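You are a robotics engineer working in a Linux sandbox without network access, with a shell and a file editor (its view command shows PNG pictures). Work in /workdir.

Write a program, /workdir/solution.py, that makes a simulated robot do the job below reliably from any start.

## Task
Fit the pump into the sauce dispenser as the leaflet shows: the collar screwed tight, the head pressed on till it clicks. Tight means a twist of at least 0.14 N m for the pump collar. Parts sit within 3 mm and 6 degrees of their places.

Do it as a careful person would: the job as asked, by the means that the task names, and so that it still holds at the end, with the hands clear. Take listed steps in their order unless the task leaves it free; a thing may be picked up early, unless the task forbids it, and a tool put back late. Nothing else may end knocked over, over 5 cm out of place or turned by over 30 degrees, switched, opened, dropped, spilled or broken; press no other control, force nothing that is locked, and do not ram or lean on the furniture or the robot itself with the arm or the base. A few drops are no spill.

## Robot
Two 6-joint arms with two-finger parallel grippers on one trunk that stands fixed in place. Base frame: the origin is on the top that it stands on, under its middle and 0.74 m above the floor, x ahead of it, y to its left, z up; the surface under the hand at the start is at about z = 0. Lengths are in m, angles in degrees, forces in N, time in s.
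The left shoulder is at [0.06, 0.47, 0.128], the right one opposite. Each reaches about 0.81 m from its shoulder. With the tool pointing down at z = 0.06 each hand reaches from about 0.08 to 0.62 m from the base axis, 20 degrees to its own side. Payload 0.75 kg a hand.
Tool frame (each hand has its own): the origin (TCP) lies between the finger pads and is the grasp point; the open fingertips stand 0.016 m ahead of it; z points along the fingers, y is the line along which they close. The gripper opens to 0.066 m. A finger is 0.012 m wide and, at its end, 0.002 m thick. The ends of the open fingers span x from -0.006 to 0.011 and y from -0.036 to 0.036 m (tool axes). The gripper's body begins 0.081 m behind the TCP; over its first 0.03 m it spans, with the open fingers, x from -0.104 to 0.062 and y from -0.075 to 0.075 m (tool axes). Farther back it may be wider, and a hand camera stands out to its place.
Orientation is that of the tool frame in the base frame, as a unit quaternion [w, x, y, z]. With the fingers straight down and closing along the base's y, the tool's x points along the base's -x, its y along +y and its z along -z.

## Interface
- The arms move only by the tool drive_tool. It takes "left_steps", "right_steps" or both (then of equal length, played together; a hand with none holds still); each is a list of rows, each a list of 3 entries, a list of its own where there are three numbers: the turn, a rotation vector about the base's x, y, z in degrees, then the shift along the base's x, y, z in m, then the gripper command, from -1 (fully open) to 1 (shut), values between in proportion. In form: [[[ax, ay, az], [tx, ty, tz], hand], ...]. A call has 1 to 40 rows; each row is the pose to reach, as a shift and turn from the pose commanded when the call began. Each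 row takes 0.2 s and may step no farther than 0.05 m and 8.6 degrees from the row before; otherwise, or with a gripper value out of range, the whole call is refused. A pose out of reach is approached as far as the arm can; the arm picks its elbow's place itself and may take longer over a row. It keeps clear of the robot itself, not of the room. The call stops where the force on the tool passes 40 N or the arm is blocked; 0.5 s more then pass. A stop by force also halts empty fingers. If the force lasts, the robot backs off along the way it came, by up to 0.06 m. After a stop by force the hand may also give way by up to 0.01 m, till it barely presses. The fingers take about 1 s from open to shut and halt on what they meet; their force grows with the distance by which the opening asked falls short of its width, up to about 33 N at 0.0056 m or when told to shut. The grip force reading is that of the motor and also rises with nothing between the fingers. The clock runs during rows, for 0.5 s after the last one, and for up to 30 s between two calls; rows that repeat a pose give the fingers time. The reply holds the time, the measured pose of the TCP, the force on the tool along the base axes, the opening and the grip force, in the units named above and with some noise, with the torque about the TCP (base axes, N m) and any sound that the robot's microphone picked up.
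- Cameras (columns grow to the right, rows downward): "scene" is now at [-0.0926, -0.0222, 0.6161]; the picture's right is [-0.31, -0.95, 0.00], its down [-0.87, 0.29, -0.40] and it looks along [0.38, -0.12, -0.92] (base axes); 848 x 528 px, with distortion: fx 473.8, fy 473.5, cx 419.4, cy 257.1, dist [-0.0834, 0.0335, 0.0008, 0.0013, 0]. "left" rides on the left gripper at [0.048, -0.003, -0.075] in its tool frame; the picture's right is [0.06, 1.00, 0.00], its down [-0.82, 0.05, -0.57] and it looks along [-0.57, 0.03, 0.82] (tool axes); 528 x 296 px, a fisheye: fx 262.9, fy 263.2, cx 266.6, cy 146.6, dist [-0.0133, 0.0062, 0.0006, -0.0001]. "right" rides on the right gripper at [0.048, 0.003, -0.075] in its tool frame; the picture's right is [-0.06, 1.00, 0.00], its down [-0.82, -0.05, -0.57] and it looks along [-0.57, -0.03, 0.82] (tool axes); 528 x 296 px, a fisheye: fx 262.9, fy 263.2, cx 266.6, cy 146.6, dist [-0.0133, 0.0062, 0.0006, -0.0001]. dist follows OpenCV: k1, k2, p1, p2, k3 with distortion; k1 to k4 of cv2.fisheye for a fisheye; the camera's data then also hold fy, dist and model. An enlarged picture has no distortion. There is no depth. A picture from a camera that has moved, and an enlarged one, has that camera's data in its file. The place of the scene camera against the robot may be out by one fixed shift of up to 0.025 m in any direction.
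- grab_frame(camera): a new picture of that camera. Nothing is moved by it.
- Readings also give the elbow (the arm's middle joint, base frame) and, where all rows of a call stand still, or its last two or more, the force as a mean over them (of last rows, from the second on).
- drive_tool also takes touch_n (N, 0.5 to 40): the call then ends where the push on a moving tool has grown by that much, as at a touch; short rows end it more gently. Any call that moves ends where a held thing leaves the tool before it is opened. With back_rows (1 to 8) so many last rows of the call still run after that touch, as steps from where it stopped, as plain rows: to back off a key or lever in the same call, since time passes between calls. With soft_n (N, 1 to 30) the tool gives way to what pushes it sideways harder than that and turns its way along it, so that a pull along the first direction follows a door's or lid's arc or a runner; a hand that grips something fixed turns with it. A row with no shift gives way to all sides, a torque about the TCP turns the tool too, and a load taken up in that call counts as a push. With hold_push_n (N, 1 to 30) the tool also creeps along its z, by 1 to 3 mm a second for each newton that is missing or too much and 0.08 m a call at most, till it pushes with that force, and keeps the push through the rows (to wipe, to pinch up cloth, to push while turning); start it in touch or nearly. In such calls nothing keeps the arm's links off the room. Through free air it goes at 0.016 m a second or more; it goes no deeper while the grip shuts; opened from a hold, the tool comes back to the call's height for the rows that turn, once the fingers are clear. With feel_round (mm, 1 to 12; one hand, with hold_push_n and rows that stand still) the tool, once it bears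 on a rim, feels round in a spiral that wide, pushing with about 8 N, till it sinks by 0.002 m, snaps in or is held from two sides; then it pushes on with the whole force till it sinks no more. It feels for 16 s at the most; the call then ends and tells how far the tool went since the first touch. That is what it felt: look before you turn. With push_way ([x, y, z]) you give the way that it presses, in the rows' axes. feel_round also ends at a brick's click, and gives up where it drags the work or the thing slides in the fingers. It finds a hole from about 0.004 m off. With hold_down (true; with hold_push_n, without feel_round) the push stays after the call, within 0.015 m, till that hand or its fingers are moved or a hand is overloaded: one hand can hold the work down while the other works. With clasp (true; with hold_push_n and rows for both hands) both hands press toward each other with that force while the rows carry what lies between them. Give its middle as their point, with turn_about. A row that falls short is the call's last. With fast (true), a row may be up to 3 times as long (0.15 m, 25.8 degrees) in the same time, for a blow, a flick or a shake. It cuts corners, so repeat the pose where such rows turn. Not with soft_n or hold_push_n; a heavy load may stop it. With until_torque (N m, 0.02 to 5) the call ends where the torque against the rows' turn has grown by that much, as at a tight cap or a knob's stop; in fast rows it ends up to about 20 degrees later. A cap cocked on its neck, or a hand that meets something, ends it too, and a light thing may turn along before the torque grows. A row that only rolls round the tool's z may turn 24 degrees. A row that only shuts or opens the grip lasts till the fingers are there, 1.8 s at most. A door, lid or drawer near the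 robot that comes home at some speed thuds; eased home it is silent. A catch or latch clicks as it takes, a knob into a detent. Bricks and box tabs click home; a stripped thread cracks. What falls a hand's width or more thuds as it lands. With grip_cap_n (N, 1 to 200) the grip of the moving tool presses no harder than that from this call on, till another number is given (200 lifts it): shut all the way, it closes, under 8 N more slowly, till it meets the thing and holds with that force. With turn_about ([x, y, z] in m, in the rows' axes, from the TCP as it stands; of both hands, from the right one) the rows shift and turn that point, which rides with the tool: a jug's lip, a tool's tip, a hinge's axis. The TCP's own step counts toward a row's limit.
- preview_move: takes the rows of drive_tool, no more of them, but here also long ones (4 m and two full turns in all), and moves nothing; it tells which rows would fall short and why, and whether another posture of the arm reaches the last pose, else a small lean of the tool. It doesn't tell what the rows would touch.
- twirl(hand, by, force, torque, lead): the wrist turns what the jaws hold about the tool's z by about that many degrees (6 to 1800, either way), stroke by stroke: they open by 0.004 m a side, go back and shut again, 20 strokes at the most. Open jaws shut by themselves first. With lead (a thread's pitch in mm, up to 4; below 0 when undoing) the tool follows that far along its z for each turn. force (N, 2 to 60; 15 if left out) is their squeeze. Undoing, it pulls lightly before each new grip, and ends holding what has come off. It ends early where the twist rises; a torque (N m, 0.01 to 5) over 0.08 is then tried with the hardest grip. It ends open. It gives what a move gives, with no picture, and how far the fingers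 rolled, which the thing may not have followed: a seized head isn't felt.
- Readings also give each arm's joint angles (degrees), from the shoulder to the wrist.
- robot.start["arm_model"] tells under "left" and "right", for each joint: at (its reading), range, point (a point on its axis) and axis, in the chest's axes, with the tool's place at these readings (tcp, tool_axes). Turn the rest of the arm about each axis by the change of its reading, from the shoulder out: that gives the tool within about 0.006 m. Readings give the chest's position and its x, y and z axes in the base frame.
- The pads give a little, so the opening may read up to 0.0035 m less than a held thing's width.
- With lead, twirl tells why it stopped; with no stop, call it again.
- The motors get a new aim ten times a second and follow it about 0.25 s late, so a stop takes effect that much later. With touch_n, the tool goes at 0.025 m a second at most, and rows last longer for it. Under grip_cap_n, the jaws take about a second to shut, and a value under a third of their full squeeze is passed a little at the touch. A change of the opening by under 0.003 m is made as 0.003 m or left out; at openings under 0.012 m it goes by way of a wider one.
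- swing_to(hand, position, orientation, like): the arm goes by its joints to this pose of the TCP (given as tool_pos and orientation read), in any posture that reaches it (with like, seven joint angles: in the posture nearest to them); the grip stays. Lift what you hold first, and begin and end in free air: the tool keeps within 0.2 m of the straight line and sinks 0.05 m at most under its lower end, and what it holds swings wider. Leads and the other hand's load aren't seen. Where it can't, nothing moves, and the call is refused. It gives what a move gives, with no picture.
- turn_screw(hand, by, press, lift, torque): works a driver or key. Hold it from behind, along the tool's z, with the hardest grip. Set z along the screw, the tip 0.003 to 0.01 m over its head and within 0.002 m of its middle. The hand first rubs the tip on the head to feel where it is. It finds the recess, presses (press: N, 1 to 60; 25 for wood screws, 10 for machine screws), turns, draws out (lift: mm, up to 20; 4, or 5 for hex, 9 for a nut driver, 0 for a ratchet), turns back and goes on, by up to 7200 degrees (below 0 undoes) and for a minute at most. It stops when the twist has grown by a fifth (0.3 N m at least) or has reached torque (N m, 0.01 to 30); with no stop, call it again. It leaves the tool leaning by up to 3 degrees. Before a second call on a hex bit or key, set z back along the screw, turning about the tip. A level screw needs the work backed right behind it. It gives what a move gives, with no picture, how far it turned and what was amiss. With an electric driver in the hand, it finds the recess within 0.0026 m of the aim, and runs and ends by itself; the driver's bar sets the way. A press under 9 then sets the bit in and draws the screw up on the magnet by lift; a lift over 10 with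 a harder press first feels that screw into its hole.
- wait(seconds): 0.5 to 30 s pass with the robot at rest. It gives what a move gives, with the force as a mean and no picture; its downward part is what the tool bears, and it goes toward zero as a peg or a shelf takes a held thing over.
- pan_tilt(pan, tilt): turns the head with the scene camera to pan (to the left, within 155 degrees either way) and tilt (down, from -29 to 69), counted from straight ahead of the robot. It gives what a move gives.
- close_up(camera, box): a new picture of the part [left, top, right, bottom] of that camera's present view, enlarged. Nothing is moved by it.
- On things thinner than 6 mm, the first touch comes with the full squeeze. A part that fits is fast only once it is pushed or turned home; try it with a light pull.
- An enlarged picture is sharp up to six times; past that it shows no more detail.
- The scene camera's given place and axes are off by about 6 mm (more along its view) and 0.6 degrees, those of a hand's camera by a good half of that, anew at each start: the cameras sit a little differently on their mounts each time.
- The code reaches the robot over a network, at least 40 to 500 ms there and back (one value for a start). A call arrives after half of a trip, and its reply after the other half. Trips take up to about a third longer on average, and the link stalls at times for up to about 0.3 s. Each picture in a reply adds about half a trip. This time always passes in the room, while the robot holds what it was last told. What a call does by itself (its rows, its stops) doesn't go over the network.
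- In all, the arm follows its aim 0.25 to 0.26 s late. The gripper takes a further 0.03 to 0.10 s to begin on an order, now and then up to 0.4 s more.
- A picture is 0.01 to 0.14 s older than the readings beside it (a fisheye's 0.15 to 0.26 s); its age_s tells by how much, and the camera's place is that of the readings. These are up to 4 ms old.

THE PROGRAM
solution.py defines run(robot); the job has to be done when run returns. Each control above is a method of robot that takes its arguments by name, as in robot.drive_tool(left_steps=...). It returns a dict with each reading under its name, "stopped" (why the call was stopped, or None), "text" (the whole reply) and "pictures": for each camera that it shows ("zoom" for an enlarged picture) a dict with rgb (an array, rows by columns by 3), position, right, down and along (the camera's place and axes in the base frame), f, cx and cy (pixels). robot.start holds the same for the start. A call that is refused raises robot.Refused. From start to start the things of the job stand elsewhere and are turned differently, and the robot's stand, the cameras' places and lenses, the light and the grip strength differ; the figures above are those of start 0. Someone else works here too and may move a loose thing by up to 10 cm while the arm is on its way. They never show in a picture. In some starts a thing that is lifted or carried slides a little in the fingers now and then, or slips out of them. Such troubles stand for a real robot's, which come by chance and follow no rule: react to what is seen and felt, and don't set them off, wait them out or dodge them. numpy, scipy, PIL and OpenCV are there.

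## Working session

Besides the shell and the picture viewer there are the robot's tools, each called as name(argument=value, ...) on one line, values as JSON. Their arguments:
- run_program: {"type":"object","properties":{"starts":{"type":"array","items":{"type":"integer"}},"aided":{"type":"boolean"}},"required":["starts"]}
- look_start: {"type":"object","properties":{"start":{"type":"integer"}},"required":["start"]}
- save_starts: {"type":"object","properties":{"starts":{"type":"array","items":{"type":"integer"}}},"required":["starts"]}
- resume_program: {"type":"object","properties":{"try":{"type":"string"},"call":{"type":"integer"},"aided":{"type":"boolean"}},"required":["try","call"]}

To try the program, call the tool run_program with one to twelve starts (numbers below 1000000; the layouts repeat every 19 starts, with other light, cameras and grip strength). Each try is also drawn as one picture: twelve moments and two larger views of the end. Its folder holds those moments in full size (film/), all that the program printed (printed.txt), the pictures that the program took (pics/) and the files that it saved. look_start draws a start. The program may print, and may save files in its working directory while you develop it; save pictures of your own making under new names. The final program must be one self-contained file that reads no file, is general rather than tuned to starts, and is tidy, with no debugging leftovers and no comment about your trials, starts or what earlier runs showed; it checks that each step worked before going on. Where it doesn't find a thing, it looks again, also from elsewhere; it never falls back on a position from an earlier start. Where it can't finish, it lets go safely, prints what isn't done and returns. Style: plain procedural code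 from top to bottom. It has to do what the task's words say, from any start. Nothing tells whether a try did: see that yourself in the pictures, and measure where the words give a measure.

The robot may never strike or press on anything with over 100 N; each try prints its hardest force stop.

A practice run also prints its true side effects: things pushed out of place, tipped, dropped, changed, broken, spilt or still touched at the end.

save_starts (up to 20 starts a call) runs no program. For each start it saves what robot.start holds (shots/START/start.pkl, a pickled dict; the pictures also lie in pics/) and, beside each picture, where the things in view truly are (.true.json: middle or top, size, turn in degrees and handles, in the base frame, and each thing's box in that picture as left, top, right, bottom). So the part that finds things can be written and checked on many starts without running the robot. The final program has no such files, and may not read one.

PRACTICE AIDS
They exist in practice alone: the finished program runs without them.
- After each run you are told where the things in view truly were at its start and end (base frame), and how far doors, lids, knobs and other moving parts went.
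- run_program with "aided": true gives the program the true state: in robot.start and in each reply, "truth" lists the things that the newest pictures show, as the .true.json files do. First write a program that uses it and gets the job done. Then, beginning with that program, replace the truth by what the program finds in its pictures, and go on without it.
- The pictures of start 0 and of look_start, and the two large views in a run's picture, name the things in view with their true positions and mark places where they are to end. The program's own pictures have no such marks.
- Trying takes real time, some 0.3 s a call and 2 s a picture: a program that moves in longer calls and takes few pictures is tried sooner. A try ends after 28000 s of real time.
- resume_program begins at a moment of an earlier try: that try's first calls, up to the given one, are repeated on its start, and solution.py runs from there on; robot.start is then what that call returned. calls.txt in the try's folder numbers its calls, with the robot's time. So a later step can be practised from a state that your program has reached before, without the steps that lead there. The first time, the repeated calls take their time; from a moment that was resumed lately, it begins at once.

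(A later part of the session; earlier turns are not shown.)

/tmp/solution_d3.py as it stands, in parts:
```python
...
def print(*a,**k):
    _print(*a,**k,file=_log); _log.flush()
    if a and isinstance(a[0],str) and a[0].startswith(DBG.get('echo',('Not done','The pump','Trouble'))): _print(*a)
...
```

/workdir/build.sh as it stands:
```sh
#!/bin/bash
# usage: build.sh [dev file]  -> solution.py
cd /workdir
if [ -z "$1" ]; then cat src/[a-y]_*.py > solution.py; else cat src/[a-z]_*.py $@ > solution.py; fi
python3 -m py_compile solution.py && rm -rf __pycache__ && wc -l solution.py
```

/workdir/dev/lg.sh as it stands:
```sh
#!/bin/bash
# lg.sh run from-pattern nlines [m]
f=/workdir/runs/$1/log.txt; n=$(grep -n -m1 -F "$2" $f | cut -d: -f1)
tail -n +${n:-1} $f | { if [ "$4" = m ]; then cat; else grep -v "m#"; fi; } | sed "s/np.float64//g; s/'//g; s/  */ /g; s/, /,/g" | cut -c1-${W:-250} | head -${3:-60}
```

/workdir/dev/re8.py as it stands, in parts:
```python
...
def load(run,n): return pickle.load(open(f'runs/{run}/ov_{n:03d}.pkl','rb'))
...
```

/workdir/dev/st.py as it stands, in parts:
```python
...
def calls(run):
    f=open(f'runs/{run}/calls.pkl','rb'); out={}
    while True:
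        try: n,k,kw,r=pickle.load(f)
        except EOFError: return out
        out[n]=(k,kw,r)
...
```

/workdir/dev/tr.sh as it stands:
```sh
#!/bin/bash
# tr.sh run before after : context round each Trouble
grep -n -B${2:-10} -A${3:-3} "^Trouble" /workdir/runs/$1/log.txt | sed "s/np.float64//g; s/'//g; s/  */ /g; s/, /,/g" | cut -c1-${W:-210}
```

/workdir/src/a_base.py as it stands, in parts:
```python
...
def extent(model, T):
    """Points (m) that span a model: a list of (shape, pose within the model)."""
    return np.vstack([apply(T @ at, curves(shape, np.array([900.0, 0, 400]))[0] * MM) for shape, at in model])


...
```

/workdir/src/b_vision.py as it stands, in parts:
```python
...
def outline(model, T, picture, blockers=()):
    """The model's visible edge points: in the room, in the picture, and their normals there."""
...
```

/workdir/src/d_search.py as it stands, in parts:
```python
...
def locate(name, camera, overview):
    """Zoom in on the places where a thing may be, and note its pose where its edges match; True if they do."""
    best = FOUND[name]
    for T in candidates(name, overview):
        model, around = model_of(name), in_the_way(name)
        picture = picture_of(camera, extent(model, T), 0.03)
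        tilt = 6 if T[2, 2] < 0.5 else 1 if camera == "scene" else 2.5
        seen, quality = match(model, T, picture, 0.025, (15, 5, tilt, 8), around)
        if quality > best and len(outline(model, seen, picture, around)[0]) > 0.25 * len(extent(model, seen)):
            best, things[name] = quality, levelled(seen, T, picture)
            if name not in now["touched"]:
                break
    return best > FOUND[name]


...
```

```bash
cd /workdir && grep -n "Trouble\|^> " runs/048_start16/log.txt | tail -30; echo; W=200 dev/tr.sh 048_start16 14 0 | tail -60
```

```text
170:> back_off [] call 190 t=250 real=445
171:> fit_part ['collar'] call 194 t=255 real=451
177:> inspect ['collar', False] call 200 t=259 real=464
183:> screw_collar [] call 203 t=267 real=474
190:> check_hand ['right'] call 209 t=272 real=488
234:> fit_head [] call 274 t=441 real=830
240:> find_label [] call 280 t=451 real=847
243:> bring ['head'] call 281 t=451 real=849
244:> take ['head'] call 281 t=451 real=849
259:> check_hand ['right'] call 294 t=451 real=857
277:Trouble: the head has slipped out of the fingers.
278:> back_off [] call 322 t=496 real=944
279:> fit_head [] call 327 t=503 real=950
284:> find_label [] call 332 t=508 real=962
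287:> inspect ['head', False] call 333 t=508 real=964
292:Trouble: the head sits amiss.
293:> back_off [] call 336 t=515 real=975
294:> fit_head [] call 342 t=524 real=983
305:Trouble: the dispenser is not to be found.
306:> back_off [] call 375 t=579 real=1062
307:> fit_head [] call 376 t=580 real=1063
317:Trouble: the dispenser is not to be found.
318:> back_off [] call 408 t=635 real=1147
319:> fit_head [] call 409 t=636 real=1149
329:Trouble: the dispenser is not to be found.
330:> back_off [] call 441 t=690 real=1234
331:> fit_head [] call 442 t=692 real=1235
341:Trouble: the dispenser is not to be found.
343:> back_off [] call 474 t=746 real=1323
345:> set_down [] call 475 t=748 real=1324

282- m#146 scene bloc q 0.98 d [-2.3,-1.2,3.8] rot [0.7,-0.4,0.0] t=508 (0.3s)
283- < survey [] {leaflet: [529.7,258.6,0.0,-80],dispenser: [231.3,-30.0,0.0,-121],block: [248.7,194.6,0.0,-87]}
284-> find_label [] call 332 t=508 real=962
285- m#147 scene disp+barr+plun+coll+head q 0.47 d [-0.6,-0.1,0.8] rot [0.6,-0.4,-0.0] t=508 (0.8s)
286- < read_label [] (True,(-121.20695247858671))
287-> inspect [head,False] call 333 t=508 real=964
288- m#148 right disp+barr+plun+coll+head q 0.41 d [1.6,3.9,1.6] rot [0.9,-0.3,-0.2] t=515 (1.2s)
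289- < see_dispenser [right,0.03] skew [-6.4,5.4,1.9] [ 2.2 -0.9 -6.1] p [226.1,-53.7,217.9] F [-2.6,-6.0,-1.7] tw 0.016 w 66.0/0 q6 -21
290- m#149 right head q 0.63 d [0.2,-0.3,8.6] rot [-3.9,-9.2,-3.0] t=515 (0.5s)
291- < see_part [right,head] (rel [0.1,0.3,173.1] tilt [ 1.1 -9.9] yaw -2.9,[[0.206,-0.017,0.18],-121.0,11,[0.159,0.2]])
292:Trouble: the head sits amiss.
293-> back_off [] call 336 t=515 real=975
294-> fit_head [] call 342 t=524 real=983
295- m#150 scene leaf q 0.75 d [-6.5,-2.6,6.1] rot [1.6,0.1,0.0] t=528 (0.2s)
296- m#151 scene disp+barr+plun+coll q 0.67 d [-0.1,0.1,0.5] rot [0.8,-0.5,0.0] t=528 (1.0s)
297- m#152 scene disp+barr+plun+coll q 0.67 d [0.2,0.6,0.5] rot [0.7,-0.4,0.1] t=528 (1.0s)
298- m#153 scene disp+barr+plun+coll q 0.67 d [0.2,0.6,0.5] rot [0.7,-0.4,0.1] t=528 (1.0s)
299- m#154 scene disp+barr+plun+coll q 0.68 d [13.8,-7.7,0.5] rot [0.7,-0.4,0.1] t=528 (1.1s)
300- m#155 scene bloc q 0.98 d [-2.3,-1.2,3.8] rot [0.7,-0.4,-0.0] t=528 (0.4s)
301- m#156 scene head q 0.67 d [-1.9,-1.8,1.2] rot [0.2,-0.9,2.5] t=528 (0.3s)
302- m#157 scene head q 0.17 d [15.7,18.0,1.5] rot [-0.2,-0.1,9.9] t=528 (0.3s)
303- m#158 scene head q 0.14 d [-2.2,1.7,-0.6] rot [-0.0,-0.1,-4.8] t=528 (0.3s)
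304- m#159 scene head q 0.13 d [-0.8,0.1,-0.0] rot [0.3,-0.1,-1.5] t=528 (0.3s)
305:Trouble: the dispenser is not to be found.
306-> back_off [] call 375 t=579 real=1062
307-> fit_head [] call 376 t=580 real=1063
308- m#160 scene leaf q 0.75 d [-6.4,-2.6,6.1] rot [1.6,0.1,-0.0] t=584 (0.2s)
309- m#161 scene disp+barr+plun+coll q 0.68 d [0.1,0.6,0.5] rot [0.7,-0.4,0.1] t=584 (0.9s)
310- m#162 scene disp+barr+plun+coll q 0.67 d [0.1,0.6,0.5] rot [0.7,-0.4,0.1] t=584 (1.0s)
311- m#163 scene disp+barr+plun+coll q 0.68 d [21.8,-12.6,0.6] rot [0.7,-0.4,0.1] t=584 (0.9s)
312- m#164 scene bloc q 0.98 d [-2.3,-1.2,3.8] rot [0.7,-0.4,-0.0] t=584 (0.4s)
313- m#165 scene head q 0.66 d [-1.2,0.1,1.4] rot [0.1,-0.9,0.0] t=584 (0.3s)
314- m#166 scene head q 0.19 d [15.7,18.0,1.6] rot [-0.1,-0.0,3.3] t=584 (0.3s)
315- m#167 scene head q 0.13 d [-0.9,0.1,-0.1] rot [0.3,-0.1,-1.5] t=584 (0.3s)
316- m#168 scene head q 0.10 d [-4.3,1.3,-0.3] rot [0.3,0.0,1.3] t=584 (0.3s)
317:Trouble: the dispenser is not to be found.
318-> back_off [] call 408 t=635 real=1147
319-> fit_head [] call 409 t=636 real=1149
320- m#169 scene leaf q 0.75 d [-6.5,-2.6,6.1] rot [1.6,0.1,0.0] t=641 (0.2s)
321- m#170 scene disp+barr+plun+coll q 0.68 d [0.1,0.6,0.5] rot [0.7,-0.4,0.1] t=641 (1.0s)
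322- m#171 scene disp+barr+plun+coll q 0.68 d [0.1,0.6,0.5] rot [0.7,-0.4,0.1] t=641 (1.0s)
323- m#172 scene disp+barr+plun+coll q 0.68 d [28.5,-16.7,0.6] rot [0.7,-0.4,0.2] t=641 (1.0s)
324- m#173 scene bloc q 0.98 d [-2.3,-1.2,3.8] rot [0.7,-0.4,0.0] t=641 (0.5s)
325- m#174 scene head q 0.66 d [-1.1,0.1,1.4] rot [0.1,-0.9,-0.0] t=641 (0.3s)
326- m#175 scene head q 0.19 d [15.6,18.0,1.5] rot [-0.1,-0.1,2.8] t=641 (0.3s)
327- m#176 scene head q 0.13 d [-0.9,0.1,-0.1] rot [0.3,-0.1,-1.5] t=641 (0.3s)
328- m#177 scene head q 0.10 d [-4.3,1.3,-0.3] rot [0.3,0.0,1.2] t=641 (0.3s)
329:Trouble: the dispenser is not to be found.
330-> back_off [] call 441 t=690 real=1234
331-> fit_head [] call 442 t=692 real=1235
332- m#178 scene leaf q 0.75 d [-6.5,-2.6,6.1] rot [1.6,0.1,-0.0] t=696 (0.2s)
333- m#179 scene disp+barr+plun+coll q 0.68 d [0.1,0.6,0.5] rot [0.7,-0.4,0.1] t=696 (0.9s)
334- m#180 scene disp+barr+plun+coll q 0.68 d [0.1,0.6,0.5] rot [0.7,-0.4,0.1] t=696 (0.9s)
335- m#181 scene disp+barr+plun+coll q 0.68 d [21.8,-12.6,0.6] rot [0.7,-0.4,0.1] t=696 (0.9s)
336- m#182 scene bloc q 0.98 d [-2.3,-1.2,3.8] rot [0.7,-0.4,-0.0] t=696 (0.3s)
337- m#183 scene head q 0.66 d [-1.1,0.1,1.4] rot [0.1,-0.9,-0.0] t=696 (0.3s)
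338- m#184 scene head q 0.19 d [15.6,18.0,1.5] rot [-0.1,-0.0,2.9] t=696 (0.3s)
339- m#185 scene head q 0.13 d [-0.8,0.1,-0.1] rot [0.3,-0.1,-1.6] t=696 (0.3s)
340- m#186 scene head q 0.10 d [-4.3,1.3,-0.3] rot [0.3,0.0,1.3] t=696 (0.3s)
341:Trouble: the dispenser is not to be found.
```

```bash
cd /workdir && W=190 dev/lg.sh 048_start7 "> screw_collar" 75
```

```text
> screw_collar [] call 191 t=310 real=483
 < survey [] {leaflet: [577.6,304.1,0.0,-82],dispenser: [367.5,39.3,0.0,174],block: [294.6,240.3,0.0,-92],head: [299.2,-145.4,0.0,-118]}
 < stroke_plans [] [(2.5689655172413794,left,0,np.int64(640),290)]
> check_hand [left] call 197 t=318 real=498
 < see_dispenser [left,0.028] skew [-0.3,5.9,3.2] [-3.4 0.9 -1.1] p [367.5,37.8,182.7] F [-13.1,16.7,-6.9] tw -0.030 w 66.1/0 q6 148
 < see_dispenser [left,0.006] skew [0.3,5.9,3.6] [-3.5 1. -0.9] p [366.5,39.3,180.2] F [6.7,-8.8,-1.1] tw 0.014 w 66.1/0 q6 147
 < see_part [left,collar] (rel [-0.0,0.1,114.2] tilt [-0.1 -0.1] yaw -0.0,[[0.367,0.036,0.134],-12.0,0,[0.115,0.153]])
 < roll [left,3] p [366.6,40.0,143.1] F [-10.5,14.8,-5.1] tw 0.007 w 66.1/0 q6 144
 < see_dispenser [left,0.006] skew [-0.0,6.3,3.5] [-3.2 0.6 -0.4] p [367.7,39.6,137.7] F [-8.5,12.1,-5.4] tw -0.033 w 65.7/0 q6 146
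 < see_part [left,collar] (rel [0.1,0.3,111.9] tilt [ 0.1 -0.6] yaw -0.0,[[0.367,0.036,0.131],62.0,0,[0.113,0.15]])
 < roll [left,3] p [368.0,39.1,143.0] F [3.3,-4.3,3.3] tw 0.014 w 65.7/0 q6 144
 < see_dispenser [left,0.006] skew [-0.1,6.4,3.5] [-3.4 0.8 -0.6] p [367.3,39.4,143.4] F [-3.6,5.9,-5.9] tw -0.011 w 65.7/0 q6 147
 < see_part [left,collar] (rel [0.2,0.3,109.2] tilt [-0.1 -0.4] yaw -0.0,[[0.367,0.036,0.129],133.0,0,[0.11,0.148]])
 < roll [left,3] p [366.7,39.5,137.7] F [-1.5,1.9,0.2] tw 0.006 w 65.7/0 q6 144
 < see_dispenser [left,0.006] skew [-1.4,18.6,4.8] [-3.8 1.2 -4.4] p [374.1,43.0,130.8] F [-4.1,5.4,-1.1] tw -0.058 w 66.1/0 q6 146
 < see_part [left,collar] (rel [-0.1,-0.0,106.9] tilt [0.2 0.1] yaw 0.0,[[0.356,0.031,0.128],12.0,0,[0.109,0.147]])
 < roll [left,3] p [367.4,38.2,137.7] F [-2.8,5.4,-3.7] tw 0.019 w 66.1/0 q6 142
 < see_dispenser [left,0.006] skew [-2.1,18.7,5.0] [-3.9 1. -5. ] p [367.2,38.4,133.0] F [-2.4,2.4,0.3] tw -0.026 w 65.7/0 q6 144
 < see_part [left,collar] (rel [-0.1,0.0,104.8] tilt [0.2 0. ] yaw 0.0,[[0.356,0.031,0.126],84.0,0,[0.107,0.144]])
 < roll [left,3] p [370.0,39.1,136.8] F [0.3,0.8,-4.8] tw 0.038 w 65.7/0 q6 141
 < roll [left,1.5] p [367.4,36.6,137.2] F [9.4,-15.1,1.1] tw 0.048 w 52.1/10 q6 140
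 < roll [left,1.5] p [367.3,36.6,137.2] F [8.1,-14.2,0.4] tw 0.033 w 52.1/9 q6 138
 < roll [left,1.5] p [367.3,36.6,137.2] F [8.1,-13.4,0.6] tw 0.081 w 52.1/10 q6 137
 < roll [left,1.5] p [367.1,36.7,137.3] F [-5.9,5.6,-4.7] tw 0.049 w 52.1/10 q6 136
 < roll [left,1.5] p [367.1,36.7,137.2] F [9.0,-15.2,0.6] tw 0.059 w 52.1/10 q6 134
 < roll [left,1.5] p [367.0,36.7,137.2] F [-2.0,1.2,-3.4] tw 0.075 w 52.1/10 q6 132
 < roll [left,1.5] p [367.0,36.7,137.2] F [9.0,-14.9,1.2] tw 0.098 w 52.1/16 q6 131
 < roll [left,1.5] p [367.0,36.5,136.9] F [-5.0,4.3,-4.8] tw 0.051 w 52.1/16 q6 130
 < roll [left,1.5] p [367.0,36.5,136.9] F [9.1,-14.4,0.2] tw 0.031 w 52.1/16 q6 128
 < roll [left,1.5] p [366.8,36.6,136.9] F [-4.5,5.6,-5.7] tw 0.060 w 52.1/16 q6 126
 < roll [left,1.5] p [366.7,36.6,136.9] F [-9.3,10.0,-8.5] tw 0.073 w 52.1/15 q6 125
 < roll [left,1.5] p [366.7,36.6,136.9] F [3.6,-7.2,0.5] tw 0.041 w 52.1/16 q6 123
 < roll [left,1.5] p [366.7,36.6,136.9] F [-1.9,1.3,-2.9] tw 0.042 w 51.7/19 q6 122
 < roll [left,1.5] p [366.5,36.7,136.9] F [-4.3,3.9,-4.9] tw 0.043 w 51.7/19 q6 120
 < roll [left,1.5] p [366.5,36.7,136.9] F [-10.8,12.7,-11.0] tw 0.052 w 51.7/20 q6 119
 < roll [left,1.5] p [366.5,36.6,137.0] F [4.6,-8.7,0.2] tw 0.043 w 51.7/20 q6 118
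 < roll [left,1.5] p [366.4,36.8,137.0] F [0.6,-3.7,-0.3] tw 0.042 w 51.7/19 q6 116
 < roll [left,1.5] p [366.2,36.9,137.0] F [3.5,-7.1,-0.5] tw 0.010 w 51.7/20 q6 114
 < see_dispenser [left,0.006] skew [-1.9,18.7,4.7] [-4.2 1.1 -5.3] p [367.9,38.6,138.1] F [-1.0,2.3,1.9] tw -0.025 w 65.7/0 q6 143
 < see_part [left,collar] (rel [-0.1,0.0,105.0] tilt [0.3 0.2] yaw 0.0,[[0.356,0.031,0.125],61.0,0,[0.107,0.144]])
 < roll [left,3] p [365.7,41.5,133.1] F [6.0,-8.6,0.3] tw -0.003 w 65.7/0 q6 140
 call 298 drive_tool stopped in row 18 (left hand): the torque grew by the amount asked; the commanded pose is now the measured one {stopped in row 18 (left hand): the torque grew by the amo
 < see_dispenser [left,0.006] skew [-2.1,19.1,4.0] [-4.1 1. -6.6] p [366.2,36.2,128.0] F [1.3,-1.5,-0.3] tw 0.002 w 66.1/0 q6 143
 < see_part [left,collar] (rel [-0.0,0.0,104.4] tilt [0.2 0.2] yaw 0.0,[[0.356,0.031,0.125],-5.0,0,[0.106,0.144]])
 < roll [left,3] p [368.5,40.6,133.3] F [9.7,-15.1,1.5] tw -0.011 w 66.1/0 q6 139
 < roll [left,1.5] p [368.4,41.7,135.6] F [10.0,-14.1,2.8] tw 0.172 w 52.4/10 q6 139
 < roll [left,1.5] p [368.4,41.8,135.6] F [3.7,-6.2,0.3] tw 0.234 w 52.4/10 q6 137
 < roll [left,1.5] p [368.5,41.7,135.6] F [8.5,-10.1,0.0] tw 0.188 w 52.4/10 q6 136
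 < roll [left,1.5] p [368.5,42.1,135.7] F [-4.8,6.7,-4.4] tw 0.202 w 52.4/10 q6 134
 < roll [left,1.5] p [368.6,42.0,135.8] F [8.1,-11.9,1.1] tw 0.215 w 52.4/9 q6 133
 < roll [left,1.5] p [368.6,42.6,135.8] F [-4.6,5.9,-3.4] tw 0.179 w 52.4/9 q6 131
 < roll [left,1.5] p [368.8,42.6,135.8] F [0.9,-1.7,-0.3] tw 0.253 w 52.1/16 q6 130
 < see_dispenser [left,0.006] skew [-2.3,17.5,2.6] [-3.5 0.6 -9.6] p [367.7,40.5,189.1] F [-12.6,15.5,-7.1] tw -0.041 w 66.1/0 q6 129
 < see_part [left,collar] (rel [0.2,0.1,106.3] tilt [ 0.1 -0.2] yaw -0.0,[[0.356,0.031,0.125],-11.0,0,[0.106,0.144]])
 < attempt [] (True,)
> fit_head [] call 318 t=596 real=1057
 < survey [] {leaflet: [577.7,304.1,0.0,-82],dispenser: [355.6,34.3,0.0,165],block: [294.6,240.3,0.0,-92],head: [299.2,-145.4,0.0,-118]}
> find_label [] call 324 t=604 real=1073
 < read_label [] (False,(165.0686167814071))
 < see_dispenser [right,0.03] skew [-5.8,9.8,-1.7] [-1.6 -2.8 -0.9] p [290.1,-117.7,222.2] F [0.8,1.7,5.3] tw 0.026 w 66.1/0 q6 -3
 < read_label [] (True,(-14.931383218592934))
> bring [head] call 328 t=614 real=1086
> take [head] call 328 t=614 real=1086
 < within_reach [right] True
 < best_grip [head] (right,24,[65.0,18.0,111.0,-33.0,53.0,100.0])
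> check_hand [right] call 329 t=614 real=1088
 < close_in [head,right] err [-0.2,0.5,-0.2] [-0. 0.1 0.1] p [297.1,-149.4,20.5] F [-1.7,-5.9,0.8] tw 0.028 w 32.7/33 q6 101
 < see_dispenser [right,0.025] rel [15.8,-39.4,198.0] tilt [-1.1 1.7] yaw 0.1 skew [-6.2,8.6,-2.4] [-1.5 -2.7 -0.9] p [360.5,-8.0,219.4] F [-9.2,-12.6,-4.7] tw -0.025 w 32.7/33 q6 -38 TRUTH 
DROP head 1 rel [0.0,0.6,192.5] tilt [-0.1 -0.4] yaw 0.1
Trouble: the head has slipped out of the fingers.
> back_off [] call 353 t=660 real=1168
 call 358 drive_tool None {right hand out of reach,approached as far as the arm can: row 1 (row 1: the arm is stretched; short by 0.007 m and 1.0 degrees)}
> fit_head [] call 360 t=670 real=1178
 < survey [] {leaflet: [577.6,304.1,0.0,-82],dispenser: [356.1,34.2,0.0,-15],block: [294.6,240.3,0.0,-92]}
> find_label [] call 365 t=675 real=1192
```

```bash
cd /workdir && cat > dev/re14.py <<'E'
import pickle,sys,numpy as np
f=open(f'runs/{sys.argv[1]}/calls.pkl','rb'); a,b=int(sys.argv[2]),int(sys.argv[3]); h=sys.argv[4]
while True:
    try: n,k,kw,r=pickle.load(f)
    except EOFError: break
    if a<=n<=b and k=='drive_tool':
        rows=kw.get(h+'_steps')
        tr=[t['centre'] for t in r.get('truth',()) if 'dispenser' in t['name']]
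        print(n,len(rows) if rows else None,{x:y for x,y in kw.items() if 'steps' not in x},rows and rows[-1][2],np.round(np.array(r[h+'_tool_pos'])*1e3,1).tolist(),r[h+'_contact_force'],round(r[h+'_gripper_width']*1e3,1),r[h+'_joint angles'],(r.get('stopped') or '')[:30],tr)
E
python3 dev/re14.py 048_start7 203 262 left | cut -c1-220; cat runs/048_start7/calls.txt | sed -n 215,235p | cut -c1-150
```

```text
203 2 {} -1.0 [361.8, 37.6, 172.4] [2.4, -3.8, -5.8] 66.1 [53.8, 37.8, 0.0, 43.8, 3.5, 98.5, 146.8]  [[0.367, 0.036, 0.06]]
204 2 {} -1.0 [364.6, 34.6, 183.2] [-1.1, 2.0, -5.6] 66.1 [53.8, 37.6, 0.0, 42.2, 3.4, 98.5, 147.2]  [[0.367, 0.036, 0.06]]
205 2 {} -1.0 [362.0, 35.8, 184.1] [6.7, -8.8, -1.1] 66.1 [53.9, 37.6, 0.0, 42.1, 3.5, 99.3, 147.2]  [[0.367, 0.036, 0.06]]
208 4 {} -1.0 [361.8, 35.9, 149.4] [13.3, -19.6, 2.9] 66.1 [53.8, 36.1, 0.0, 51.4, 3.5, 91.3, 146.4]  [[0.367, 0.036, 0.06]]
209 2 {} -1.0 [362.9, 36.6, 149.6] [-5.8, 8.4, -3.5] 66.1 [53.7, 36.0, 0.0, 51.4, 3.5, 91.2, 146.4]  [[0.367, 0.036, 0.06]]
210 2 {} -1.0 [363.0, 36.1, 149.7] [-10.4, 13.0, -5.2] 66.1 [53.7, 36.0, 0.0, 51.4, 3.6, 91.1, 146.7]  [[0.367, 0.036, 0.06]]
211 2 {} -1.0 [363.1, 35.3, 149.1] [-10.2, 14.1, -3.8] 66.1 [53.8, 36.2, 0.0, 51.3, 3.6, 91.1, 146.7]  [[0.367, 0.036, 0.06]]
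212 2 {} -1.0 [360.9, 36.3, 145.1] [-1.7, 1.6, 2.1] 66.1 [53.9, 36.4, 0.0, 51.6, 3.5, 91.4, 146.7]  [[0.367, 0.036, 0.06]]
213 2 {} -1.0 [361.9, 36.3, 145.8] [-10.5, 13.5, -3.9] 66.1 [53.9, 36.4, 0.0, 51.5, 3.4, 91.4, 146.8]  [[0.367, 0.036, 0.06]]
214 3 {} -1.0 [362.1, 36.4, 147.0] [-10.5, 14.8, -5.1] 66.1 [53.9, 36.4, 0.0, 51.3, 3.3, 91.5, 144.3]  [[0.367, 0.036, 0.06]]
215 2 {'grip_cap_n': 8} 1.0 [362.7, 34.8, 147.4] [2.0, -3.4, 3.3] 51.7 [53.9, 36.5, 0.0, 51.0, 3.4, 91.3, 144.2]  [[0.367, 0.036, 0.06]]
216 40 {'until_torque': 0.12} 1.0 [363.0, 35.1, 144.9] [4.0, -5.8, -0.3] 51.7 [53.7, 35.8, 0.0, 52.8, 3.8, 89.7, -136.5]  [[0.367, 0.036, 0.06]]
217 2 {'until_torque': 0.12} 1.0 [363.0, 35.1, 144.8] [-1.4, 1.0, -4.9] 51.7 [53.7, 35.8, 0.0, 52.8, 3.8, 89.7, -143.6]  [[0.367, 0.036, 0.06]]
218 2 {'grip_cap_n': 200} -1.0 [363.2, 35.9, 144.6] [8.6, -10.9, 3.3] 65.7 [53.7, 35.8, 0.0, 52.8, 3.6, 89.8, -143.7]  [[0.367, 0.036, 0.06]]
219 40 {} -1.0 [362.8, 35.6, 139.4] [-2.2, 3.7, -3.1] 65.7 [53.8, 36.7, 0.0, 52.1, 3.4, 90.5, 132.2]  [[0.367, 0.036, 0.06]]
220 3 {} -1.0 [362.7, 36.1, 141.6] [-8.5, 12.1, -5.4] 65.7 [53.8, 36.7, 0.0, 51.7, 3.4, 90.9, 145.9]  [[0.367, 0.036, 0.06]]
223 2 {} -1.0 [363.0, 35.7, 142.1] [-0.9, 2.1, -1.7] 65.7 [53.9, 36.7, 0.0, 51.6, 3.2, 91.0, 147.5]  [[0.367, 0.036, 0.06]]
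224 2 {} -1.0 [360.7, 36.1, 144.7] [-5.7, 7.6, -5.2] 65.7 [54.1, 36.7, 0.0, 51.2, 3.2, 91.8, 147.7]  [[0.367, 0.036, 0.06]]
225 2 {} -1.0 [362.1, 34.9, 147.2] [-10.1, 13.8, -4.3] 65.7 [54.0, 36.7, 0.0, 50.7, 3.2, 91.8, 147.7]  [[0.367, 0.036, 0.06]]
226 2 {} -1.0 [363.6, 35.3, 147.1] [11.2, -16.8, 4.4] 65.7 [53.7, 36.7, 0.0, 50.7, 3.5, 91.6, 147.4]  [[0.367, 0.036, 0.06]]
227 2 {} -1.0 [363.2, 35.9, 143.1] [13.5, -19.1, 3.3] 65.7 [53.7, 36.7, 0.0, 51.4, 3.5, 91.1, 147.4]  [[0.367, 0.036, 0.06]]
228 2 {} -1.0 [363.0, 36.6, 144.7] [-6.3, 8.3, -3.1] 65.7 [53.8, 36.7, 0.0, 51.2, 3.4, 91.5, 147.3]  [[0.367, 0.036, 0.06]]
229 3 {} -1.0 [363.0, 35.6, 146.9] [3.3, -4.3, 3.3] 65.7 [53.9, 36.7, 0.0, 50.8, 3.2, 91.7, 144.2]  [[0.367, 0.036, 0.06]]
230 2 {'grip_cap_n': 8} 1.0 [362.6, 35.8, 146.8] [2.7, -2.4, 3.2] 52.4 [53.9, 36.7, 0.0, 50.8, 3.2, 91.8, 144.2]  [[0.367, 0.036, 0.06]]
231 40 {'until_torque': 0.12} 1.0 [363.2, 35.1, 138.6] [-2.0, 1.3, 0.2] 51.7 [53.8, 36.4, 0.0, 52.8, 3.5, 89.6, -136.0]  [[0.367, 0.036, 0.06]]
232 2 {'until_torque': 0.12} 1.0 [363.1, 35.1, 138.6] [-8.5, 9.8, -2.4] 51.7 [53.8, 36.7, 0.0, 52.3, 3.5, 90.1, -142.7]  [[0.367, 0.036, 0.06]]
233 2 {'grip_cap_n': 200} -1.0 [362.6, 35.9, 137.7] [6.9, -9.2, 4.3] 65.7 [53.8, 36.8, 0.0, 52.4, 3.5, 90.3, -143.3]  [[0.367, 0.036, 0.06]]
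234 40 {} -1.0 [362.6, 34.8, 145.6] [12.8, -17.1, 3.2] 65.7 [54.0, 36.4, 0.0, 51.5, 3.1, 91.0, 133.3]  [[0.367, 0.036, 0.06]]
235 3 {} -1.0 [362.2, 35.9, 147.2] [-3.6, 5.9, -5.9] 65.7 [54.0, 36.4, 0.0, 51.3, 3.0, 91.4, 147.1]  [[0.367, 0.036, 0.06]]
238 2 {} -1.0 [363.1, 36.8, 141.0] [2.7, -3.8, 3.4] 65.7 [53.8, 36.4, 0.0, 52.4, 3.4, 90.3, 147.3]  [[0.367, 0.036, 0.06]]
239 2 {} -1.0 [362.6, 36.7, 140.8] [-7.1, 10.7, -3.3] 65.7 [53.8, 36.4, 0.0, 52.5, 3.5, 90.4, 147.2]  [[0.367, 0.036, 0.06]]
240 3 {} -1.0 [361.6, 36.0, 141.5] [-1.5, 1.9, 0.2] 65.7 [53.9, 36.5, 0.0, 52.2, 3.5, 90.8, 144.4]  [[0.367, 0.036, 0.06]]
241 2 {'grip_cap_n': 8} 1.0 [362.6, 36.4, 141.7] [-8.8, 12.5, -1.1] 52.4 [53.7, 36.6, 0.0, 51.9, 3.6, 90.9, 144.0]  [[0.367, 0.036, 0.06]]
242 40 {'until_torque': 0.12} 1.0 [356.0, 29.4, 141.0] [0.5, -4.2, 0.2] 51.3 [54.8, 35.8, 0.0, 53.4, 3.5, 88.8, -135.7]  [[0.356, 0.031, 0.06]]
243 2 {'until_torque': 0.12} 1.0 [355.8, 28.9, 141.0] [1.4, -4.5, 0.2] 51.3 [54.8, 35.8, 0.0, 53.4, 3.5, 88.7, -142.4]  [[0.356, 0.031, 0.06]]
244 2 {'grip_cap_n': 200} -1.0 [360.0, 34.2, 140.9] [5.1, -7.2, 1.6] 66.1 [54.2, 35.8, 0.0, 53.4, 3.5, 89.3, -143.4]  [[0.356, 0.031, 0.06]]
245 40 {} -1.0 [359.2, 35.3, 136.7] [-3.5, 3.2, 0.8] 66.1 [54.1, 36.8, 0.0, 52.6, 3.5, 90.5, 132.8]  [[0.356, 0.031, 0.06]]
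246 3 {} -1.0 [358.4, 33.5, 136.7] [-4.1, 5.4, -1.1] 66.1 [54.3, 36.8, 0.0, 52.6, 3.5, 90.3, 146.5]  [[0.356, 0.031, 0.06]]
249 2 {} -1.0 [354.4, 32.3, 137.2] [10.5, -16.4, 1.8] 66.1 [54.7, 36.1, 0.0, 53.7, 3.7, 89.4, 145.0]  [[0.356, 0.031, 0.06]]
250 2 {} -1.0 [352.0, 32.0, 141.8] [1.6, -1.2, -6.1] 66.1 [54.9, 35.6, 0.0, 53.7, 3.8, 89.8, 144.5]  [[0.356, 0.031, 0.06]]
251 2 {} -1.0 [351.8, 29.4, 143.4] [2.3, -2.0, -0.7] 66.1 [55.1, 35.6, 0.0, 53.4, 3.8, 89.5, 144.4]  [[0.356, 0.031, 0.06]]
252 3 {} -1.0 [351.5, 29.0, 143.6] [-2.8, 5.4, -3.7] 66.1 [55.2, 35.6, 0.0, 53.3, 3.5, 89.4, 141.8]  [[0.356, 0.031, 0.06]]
253 2 {'grip_cap_n': 12} 1.0 [351.2, 29.1, 143.9] [-1.4, 2.7, -0.1] 51.7 [55.2, 35.6, 0.0, 53.3, 3.5, 89.5, 141.2]  [[0.356, 0.031, 0.06]]
254 40 {'until_torque': 0.12} 1.0 [350.9, 31.4, 142.1] [-4.7, 7.3, 3.1] 51.7 [54.9, 34.7, 0.0, 55.2, 4.0, 88.3, -18.1]  [[0.356, 0.031, 0.06]]
255 33 {'until_torque': 0.12} 1.0 [352.2, 30.0, 140.2] [5.3, -8.5, 8.9] 51.7 [54.9, 35.1, 0.0, 54.8, 3.9, 88.1, -145.8]  [[0.356, 0.031, 0.06]]
256 2 {'grip_cap_n': 200} -1.0 [351.7, 30.9, 138.6] [1.4, -3.5, 3.8] 65.7 [54.9, 35.1, 0.0, 55.2, 4.0, 88.0, -146.2]  [[0.356, 0.031, 0.06]]
257 40 {} -1.0 [351.2, 29.2, 139.0] [3.7, -5.1, 2.9] 65.7 [55.2, 35.8, 0.0, 54.0, 3.6, 88.9, 130.5]  [[0.356, 0.031, 0.06]]
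258 3 {} -1.0 [350.9, 29.7, 139.1] [-2.4, 2.4, 0.3] 65.7 [55.2, 35.8, 0.0, 53.9, 3.6, 89.1, 144.2]  [[0.356, 0.031, 0.06]]
261 2 {} -1.0 [350.2, 30.6, 137.6] [8.2, -13.3, 0.4] 65.7 [55.1, 35.8, 0.0, 54.2, 3.9, 89.3, 143.7]  [[0.356, 0.031, 0.06]]
262 2 {} -1.0 [352.2, 30.5, 139.8] [3.2, -4.6, -3.5] 65.7 [54.9, 35.5, 0.0, 54.2, 4.0, 88.9, 143.7]  [[0.356, 0.031, 0.06]]
215 353.7 s drive_tool
216 362.6 s drive_tool
217 364.0 s drive_tool
218 365.5 s drive_tool
219 374.4 s drive_tool
220 375.9 s drive_tool
221 376.4 s close_up
222 378.9 s close_up
223 380.9 s drive_tool
224 382.2 s drive_tool
225 383.5 s drive_tool
226 384.9 s drive_tool
227 386.1 s drive_tool
228 387.5 s drive_tool
229 389.1 s drive_tool
230 391.3 s drive_tool
231 401.6 s drive_tool
232 402.9 s drive_tool
233 404.5 s drive_tool
234 413.4 s drive_tool
235 414.9 s drive_tool
```

```bash
cd /workdir && python3 - <<'E'
from dev.ed import *
sub(D,"""        if quality > best and len(outline(model, seen, picture, around)[0]) > 0.25 * len(extent(model, seen)):
""","""        if quality > best and len(outline(model[:1], seen, picture, around)[0]) > 0.25 * len(extent(model[:1], seen)):
""")
E
./build.sh dev/none.py && awk 'length>120' src/[a-y]_*.py | head
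cat > dev/re15.py <<'E'
import pickle,glob,sys,re,numpy as np
src=''.join(open(f).read() for f in sorted(glob.glob('src/[a-y]_*.py')))
exec(src)
import collections
out=collections.defaultdict(list)
for d in sorted(sum((glob.glob(f'runs/{p}*') for p in sys.argv[1:]),[])):
    for f in sorted(glob.glob(d+'/ov_*.pkl')):
        o=pickle.load(open(f,'rb'))
        if o['cam']['camera']=='scene' and abs(o['span']-0.025)<1e-9 and o['q']>0.4:
            pic=dict(o['cam'],rgb=cv2.imdecode(o['jpg'],1))
            m=o['model']
            out[o['name']].append((len(outline(m,o['U'],pic,o['blockers'])[0])/len(extent(m,o['U'])),len(outline(m[:1],o['U'],pic,o['blockers'])[0])/len(extent(m[:1],o['U']))))
for k,v in out.items():
    v=np.array(v); print(k,len(v),'old min %.2f med %.2f | new min %.2f med %.2f'%(v[:,0].min(),np.median(v[:,0]),v[:,1].min(),np.median(v[:,1])))
E
python3 dev/re15.py 045_ 048_start16
```

```text
1682 solution.py
leaf 88 old min 0.43 med 0.55 | new min 0.43 med 0.55
disp 13 old min 0.93 med 0.93 | new min 0.93 med 0.93
bloc 88 old min 0.97 med 1.00 | new min 0.97 med 1.00
coll 56 old min 0.76 med 0.83 | new min 0.76 med 0.83
head 87 old min 0.83 med 0.86 | new min 0.83 med 0.86
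barr 12 old min 0.60 med 0.71 | new min 0.60 med 0.71
plun 41 old min 0.60 med 0.63 | new min 0.60 med 0.63
spri 27 old min 0.67 med 0.68 | new min 0.67 med 0.68
disp+barr 28 old min 0.60 med 0.60 | new min 0.93 med 0.93
disp+barr+plun 15 old min 0.49 med 0.50 | new min 0.93 med 0.93
disp+barr+plun+coll 40 old min 0.24 med 0.36 | new min 0.84 med 0.93
disp+barr+plun+coll+head 1 old min 0.33 med 0.33 | new min 0.93 med 0.93
```

run_program(starts=[123,124,125,126,127,128,129,130,131,132,133,134])

```text
start 123: the program ran to its end; ended at 680 s after 382 calls; force stops 0; side effects: none; picture: runs/049_start123/film.png
truly, at the start (base frame, m): sauce dispenser middle [0.158, -0.059, 0.06], turned -82.0 degrees; pump barrel middle [0.183, 0.064, 0.056], turned 100.0 degrees; pump spring middle [0.228, 0.219, 0.046], turned -96.0 degrees; pump plunger middle [0.222, 0.159, 0.055], turned -96.0 degrees; pump collar middle [0.306, 0.008, 0.019], turned -15.0 degrees; pump head middle [0.242, -0.189, 0.012], turned 92.0 degrees; pump leaflet middle [0.479, 0.212, 0.133], turned -84.0 degrees; pump parts block middle [0.228, 0.219, 0.018], turned -96.0 degrees
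truly, at the end (base frame, m): sauce dispenser middle [0.158, -0.059, 0.06], turned -82.0 degrees; pump barrel middle [0.158, -0.059, 0.084], turned 94.0 degrees; pump spring middle [0.156, -0.06, 0.096], turned -126.0 degrees; pump plunger middle [0.158, -0.059, 0.145], turned -110.0 degrees; pump collar middle [0.158, -0.059, 0.125], turned 26.0 degrees; pump head middle [0.131, -0.062, 0.177], turned -84.0 degrees; pump leaflet middle [0.479, 0.212, 0.133], turned -84.0 degrees; pump parts block middle [0.228, 0.219, 0.018], turned -97.0 degrees
The pump is fitted: the collar is tight and the head has clicked on.

start 124: the program ran to its end; ended at 539 s after 376 calls; force stops 0; side effects: none; picture: runs/049_start124/film.png
truly, at the start (base frame, m): sauce dispenser middle [0.227, -0.015, 0.06], turned 89.0 degrees; pump barrel middle [0.099, 0.305, 0.056], turned -109.0 degrees; pump spring middle [0.145, 0.204, 0.046], turned -73.0 degrees; pump plunger middle [0.163, 0.146, 0.055], turned -73.0 degrees; pump collar middle [0.433, -0.099, 0.019], turned 45.0 degrees; pump head middle [0.152, -0.208, 0.012], turned -10.0 degrees; pump leaflet middle [0.395, 0.337, 0.133], turned -99.0 degrees; pump parts block middle [0.145, 0.204, 0.018], turned -73.0 degrees
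truly, at the end (base frame, m): sauce dispenser middle [0.227, -0.015, 0.06], turned 89.0 degrees; pump barrel middle [0.227, -0.016, 0.084], turned -112.0 degrees; pump spring middle [0.228, -0.015, 0.096], turned -37.0 degrees; pump plunger middle [0.228, -0.016, 0.145], turned -65.0 degrees; pump collar middle [0.227, -0.015, 0.125], turned 66.0 degrees; pump head middle [0.255, -0.017, 0.177], turned 87.0 degrees; pump leaflet middle [0.395, 0.337, 0.133], turned -99.0 degrees
The pump is fitted: the collar is tight and the head has clicked on.

start 125: the program ran to its end; ended at 542 s after 349 calls; force stops 0; side effects: none; picture: runs/049_start125/film.png
truly, at the start (base frame, m): sauce dispenser middle [0.235, 0.014, 0.06], turned -85.0 degrees; pump barrel middle [0.068, 0.157, 0.056], turned -156.0 degrees; pump spring middle [0.277, 0.223, 0.046], turned -101.0 degrees; pump plunger middle [0.265, 0.165, 0.055], turned -101.0 degrees; pump collar middle [0.377, -0.057, 0.019], turned -116.0 degrees; pump head middle [0.245, -0.233, 0.012], turned 102.0 degrees; pump parts block middle [0.277, 0.223, 0.018], turned -101.0 degrees; pump leaflet middle [0.468, 0.319, 0.133], turned -96.0 degrees
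truly, at the end (base frame, m): sauce dispenser middle [0.234, 0.014, 0.06], turned -85.0 degrees; pump barrel middle [0.234, 0.014, 0.084], turned -130.0 degrees; pump spring middle [0.234, 0.014, 0.096], turned -108.0 degrees; pump plunger middle [0.234, 0.013, 0.145], turned -85.0 degrees; pump collar middle [0.234, 0.014, 0.125], turned -165.0 degrees; pump head middle [0.207, 0.01, 0.177], turned -83.0 degrees; pump leaflet middle [0.468, 0.319, 0.133], turned -96.0 degrees; pump parts block middle [0.276, 0.224, 0.018], turned -101.0 degrees
The pump is fitted: the collar is tight and the head has clicked on.

start 126: the program ran to its end; ended at 649 s after 362 calls; force stops 0; side effects: none; picture: runs/049_start126/film.png
truly, at the start (base frame, m): sauce dispenser middle [0.157, -0.085, 0.06], turned 86.0 degrees; pump barrel middle [0.059, 0.182, 0.056], turned -16.0 degrees; pump spring middle [0.229, 0.122, 0.046], turned -69.0 degrees; pump plunger middle [0.25, 0.066, 0.055], turned -69.0 degrees; pump collar middle [0.077, -0.329, 0.019], turned -62.0 degrees; pump head middle [0.212, -0.21, 0.012], turned -82.0 degrees; pump leaflet middle [0.436, 0.181, 0.133], turned -91.0 degrees
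truly, at the end (base frame, m): sauce dispenser middle [0.157, -0.085, 0.06], turned 86.0 degrees; pump barrel middle [0.157, -0.085, 0.084], turned -4.0 degrees; pump spring middle [0.156, -0.084, 0.096], turned -72.0 degrees; pump plunger middle [0.157, -0.085, 0.145], turned -81.0 degrees; pump collar middle [0.157, -0.085, 0.125], turned -78.0 degrees; pump head middle [0.184, -0.086, 0.176], turned 88.0 degrees; pump leaflet middle [0.436, 0.181, 0.133], turned -91.0 degrees
The pump is fitted: the collar is tight and the head has clicked on.

start 127: the program ran to its end; ended at 541 s after 368 calls; force stops 0; side effects: none; picture: runs/049_start127/film.png
truly, at the start (base frame, m): sauce dispenser middle [0.396, -0.06, 0.06], turned -170.0 degrees; pump barrel middle [0.223, -0.021, 0.056], turned -135.0 degrees; pump spring middle [0.347, 0.192, 0.046], turned -68.0 degrees; pump plunger middle [0.369, 0.136, 0.055], turned -68.0 degrees; pump collar middle [0.533, -0.12, 0.019], turned 170.0 degrees; pump head middle [0.245, -0.405, 0.012], turned -56.0 degrees; pump parts block middle [0.347, 0.192, 0.018], turned -68.0 degrees; pump leaflet middle [0.577, 0.265, 0.133], turned -91.0 degrees
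truly, at the end (base frame, m): sauce dispenser middle [0.396, -0.06, 0.06], turned -170.0 degrees; pump barrel middle [0.396, -0.06, 0.084], turned -170.0 degrees; pump spring middle [0.397, -0.061, 0.096], turned -124.0 degrees; pump plunger middle [0.396, -0.06, 0.145], turned -110.0 degrees; pump collar middle [0.396, -0.06, 0.125], turned 84.0 degrees; pump head middle [0.39, -0.033, 0.177], turned -168.0 degrees; pump leaflet middle [0.577, 0.265, 0.133], turned -91.0 degrees
The pump is fitted: the collar is tight and the head has clicked on.

start 128: the program ran to its end; ended at 554 s after 369 calls; force stops 0; side effects: none; picture: runs/049_start128/film.png
truly, at the start (base frame, m): sauce dispenser middle [0.354, -0.116, 0.06], turned 165.0 degrees; pump barrel middle [0.179, 0.088, 0.056], turned 138.0 degrees; pump spring middle [0.424, 0.136, 0.046], turned -70.0 degrees; pump plunger middle [0.445, 0.079, 0.055], turned -70.0 degrees; pump collar middle [0.16, -0.19, 0.019], turned 34.0 degrees; pump head middle [0.459, -0.338, 0.012], turned 154.0 degrees; pump parts block middle [0.424, 0.136, 0.018], turned -70.0 degrees; pump leaflet middle [0.661, 0.126, 0.133], turned -90.0 degrees
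truly, at the end (base frame, m): sauce dispenser middle [0.354, -0.116, 0.06], turned 165.0 degrees; pump barrel middle [0.354, -0.116, 0.084], turned 110.0 degrees; pump spring middle [0.355, -0.117, 0.096], turned -57.0 degrees; pump plunger middle [0.354, -0.117, 0.145], turned -103.0 degrees; pump collar middle [0.354, -0.116, 0.125], turned 12.0 degrees; pump head middle [0.361, -0.09, 0.177], turned 166.0 degrees
Trouble: the head is not where it was.
The pump is fitted: the collar is tight and the head has clicked on.

start 129: the program ran to its end; ended at 614 s after 392 calls; force stops 0; side effects: none; picture: runs/049_start129/film.png
truly, at the start (base frame, m): sauce dispenser middle [0.237, -0.032, 0.06], turned -92.0 degrees; pump barrel middle [0.214, 0.145, 0.056], turned -131.0 degrees; pump spring middle [0.304, 0.164, 0.046], turned -98.0 degrees; pump plunger middle [0.295, 0.105, 0.055], turned -98.0 degrees; pump collar middle [0.393, -0.116, 0.019], turned -155.0 degrees; pump head middle [0.382, -0.299, 0.012], turned -126.0 degrees; pump leaflet middle [0.488, 0.195, 0.133], turned -93.0 degrees; pump parts block middle [0.304, 0.164, 0.018], turned -98.0 degrees
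truly, at the end (base frame, m): sauce dispenser middle [0.237, -0.032, 0.06], turned -92.0 degrees; pump barrel middle [0.237, -0.032, 0.084], turned -151.0 degrees; pump spring middle [0.238, -0.033, 0.096], turned -101.0 degrees; pump plunger middle [0.237, -0.032, 0.145], turned -122.0 degrees; pump collar middle [0.237, -0.032, 0.125], turned -147.0 degrees; pump head middle [0.209, -0.031, 0.177], turned -91.0 degrees; pump leaflet middle [0.488, 0.195, 0.133], turned -93.0 degrees
Trouble: the collar is not where it was.
The pump is fitted: the collar is tight and the head has clicked on.

start 130: the program ran to its end; ended at 627 s after 370 calls; force stops 0; side effects: none; picture: runs/049_start130/film.png
truly, at the start (base frame, m): sauce dispenser middle [0.23, -0.032, 0.06], turned -122.0 degrees; pump barrel middle [0.328, 0.263, 0.056], turned 105.0 degrees; pump spring middle [0.248, 0.191, 0.046], turned -87.0 degrees; pump plunger middle [0.25, 0.131, 0.055], turned -87.0 degrees; pump collar middle [0.328, -0.2, 0.019], turned 166.0 degrees; pump head middle [0.174, -0.347, 0.012], turned 140.0 degrees; pump parts block middle [0.248, 0.191, 0.018], turned -87.0 degrees; pump leaflet middle [0.525, 0.25, 0.133], turned -81.0 degrees
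truly, at the end (base frame, m): sauce dispenser middle [0.23, -0.032, 0.06], turned -122.0 degrees; pump barrel middle [0.231, -0.032, 0.084], turned 88.0 degrees; pump spring middle [0.232, -0.032, 0.096], turned -114.0 degrees; pump plunger middle [0.231, -0.032, 0.145], turned -88.0 degrees; pump collar middle [0.23, -0.032, 0.125], turned 157.0 degrees; pump head middle [0.207, -0.018, 0.177], turned -121.0 degrees; pump leaflet middle [0.525, 0.25, 0.133], turned -81.0 degrees; pump parts block middle [0.247, 0.191, 0.018], turned -88.0 degrees
The pump is fitted: the collar is tight and the head has clicked on.

start 131: the program ran to its end; ended at 559 s after 373 calls; force stops 0; side effects: none; picture: runs/049_start131/film.png
truly, at the start (base frame, m): sauce dispenser middle [0.273, -0.053, 0.06], turned 76.0 degrees; pump barrel middle [0.26, 0.201, 0.056], turned 154.0 degrees; pump spring middle [0.132, 0.172, 0.046], turned -59.0 degrees; pump plunger middle [0.163, 0.121, 0.055], turned -59.0 degrees; pump collar middle [0.078, -0.145, 0.019], turned -14.0 degrees; pump head middle [0.268, -0.263, 0.012], turned -28.0 degrees; pump leaflet middle [0.467, 0.26, 0.133], turned -86.0 degrees; pump parts block middle [0.132, 0.172, 0.018], turned -59.0 degrees
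truly, at the end (base frame, m): sauce dispenser middle [0.273, -0.053, 0.06], turned 76.0 degrees; pump barrel middle [0.273, -0.053, 0.084], turned 154.0 degrees; pump spring middle [0.273, -0.053, 0.096], turned -50.0 degrees; pump plunger middle [0.273, -0.053, 0.145], turned -74.0 degrees; pump collar middle [0.273, -0.053, 0.125], turned 7.0 degrees; pump head middle [0.3, -0.06, 0.177], turned 74.0 degrees; pump leaflet middle [0.467, 0.26, 0.133], turned -86.0 degrees
Trouble: the collar is not where it was.
The pump is fitted: the collar is tight and the head has clicked on.

start 132: the program ran to its end; ended at 636 s after 372 calls; force stops 0; side effects: none; picture: runs/049_start132/film.png
truly, at the start (base frame, m): sauce dispenser middle [0.175, 0.034, 0.06], turned -92.0 degrees; pump barrel middle [0.265, 0.351, 0.056], turned 137.0 degrees; pump spring middle [0.297, 0.25, 0.046], turned -99.0 degrees; pump plunger middle [0.287, 0.191, 0.055], turned -99.0 degrees; pump collar middle [0.198, -0.098, 0.019], turned 88.0 degrees; pump head middle [0.421, -0.204, 0.012], turned 21.0 degrees; pump leaflet middle [0.477, 0.264, 0.133], turned -95.0 degrees; pump parts block middle [0.297, 0.25, 0.018], turned -99.0 degrees
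truly, at the end (base frame, m): sauce dispenser middle [0.175, 0.034, 0.06], turned -92.0 degrees; pump barrel middle [0.175, 0.034, 0.084], turned 90.0 degrees; pump spring middle [0.176, 0.034, 0.096], turned -123.0 degrees; pump plunger middle [0.175, 0.034, 0.145], turned -140.0 degrees; pump collar middle [0.175, 0.034, 0.125], turned 66.0 degrees; pump head middle [0.147, 0.034, 0.177], turned -90.0 degrees; pump leaflet middle [0.477, 0.264, 0.133], turned -95.0 degrees; pump parts block middle [0.296, 0.251, 0.018], turned -99.0 degrees
The pump is fitted: the collar is tight and the head has clicked on.

start 133: the program ran to its end; ended at 544 s after 356 calls; force stops 0; side effects: none; picture: runs/049_start133/film.png
truly, at the start (base frame, m): sauce dispenser middle [0.205, -0.024, 0.06], turned -114.0 degrees; pump barrel middle [0.296, 0.135, 0.056], turned -8.0 degrees; pump spring middle [0.136, 0.194, 0.046], turned -64.0 degrees; pump plunger middle [0.162, 0.14, 0.055], turned -64.0 degrees; pump collar middle [0.17, -0.195, 0.019], turned 84.0 degrees; pump head middle [0.075, -0.256, 0.012], turned -94.0 degrees; pump leaflet middle [0.469, 0.251, 0.133], turned -80.0 degrees; pump parts block middle [0.136, 0.194, 0.018], turned -64.0 degrees
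truly, at the end (base frame, m): sauce dispenser middle [0.205, -0.024, 0.06], turned -114.0 degrees; pump barrel middle [0.205, -0.024, 0.084], turned -13.0 degrees; pump spring middle [0.205, -0.025, 0.096], turned -76.0 degrees; pump plunger middle [0.205, -0.024, 0.145], turned -81.0 degrees; pump collar middle [0.205, -0.024, 0.125], turned 66.0 degrees; pump head middle [0.179, -0.013, 0.177], turned -111.0 degrees; pump leaflet middle [0.469, 0.251, 0.133], turned -80.0 degrees
Trouble: the collar is not where it was.
The pump is fitted: the collar is tight and the head has clicked on.

start 134: the program ran to its end; ended at 591 s after 390 calls; force stops 0; side effects: none; picture: runs/049_start134/film.png
truly, at the start (base frame, m): sauce dispenser middle [0.321, 0.011, 0.06], turned -87.0 degrees; pump barrel middle [0.391, 0.254, 0.056], turned 174.0 degrees; pump spring middle [0.335, 0.194, 0.046], turned -105.0 degrees; pump plunger middle [0.32, 0.136, 0.055], turned -105.0 degrees; pump collar middle [0.197, -0.374, 0.019], turned 153.0 degrees; pump head middle [0.304, -0.121, 0.012], turned -43.0 degrees; pump parts block middle [0.335, 0.194, 0.018], turned -105.0 degrees; pump leaflet middle [0.601, 0.182, 0.133], turned -90.0 degrees
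truly, at the end (base frame, m): sauce dispenser middle [0.321, 0.011, 0.06], turned -88.0 degrees; pump barrel middle [0.321, 0.011, 0.084], turned 143.0 degrees; pump spring middle [0.322, 0.011, 0.096], turned -107.0 degrees; pump plunger middle [0.321, 0.011, 0.145], turned -106.0 degrees; pump collar middle [0.321, 0.011, 0.125], turned -48.0 degrees; pump head middle [0.294, 0.009, 0.176], turned -87.0 degrees; pump parts block middle [0.335, 0.195, 0.018], turned -105.0 degrees
The pump is fitted: the collar is tight and the head has clicked on.
```

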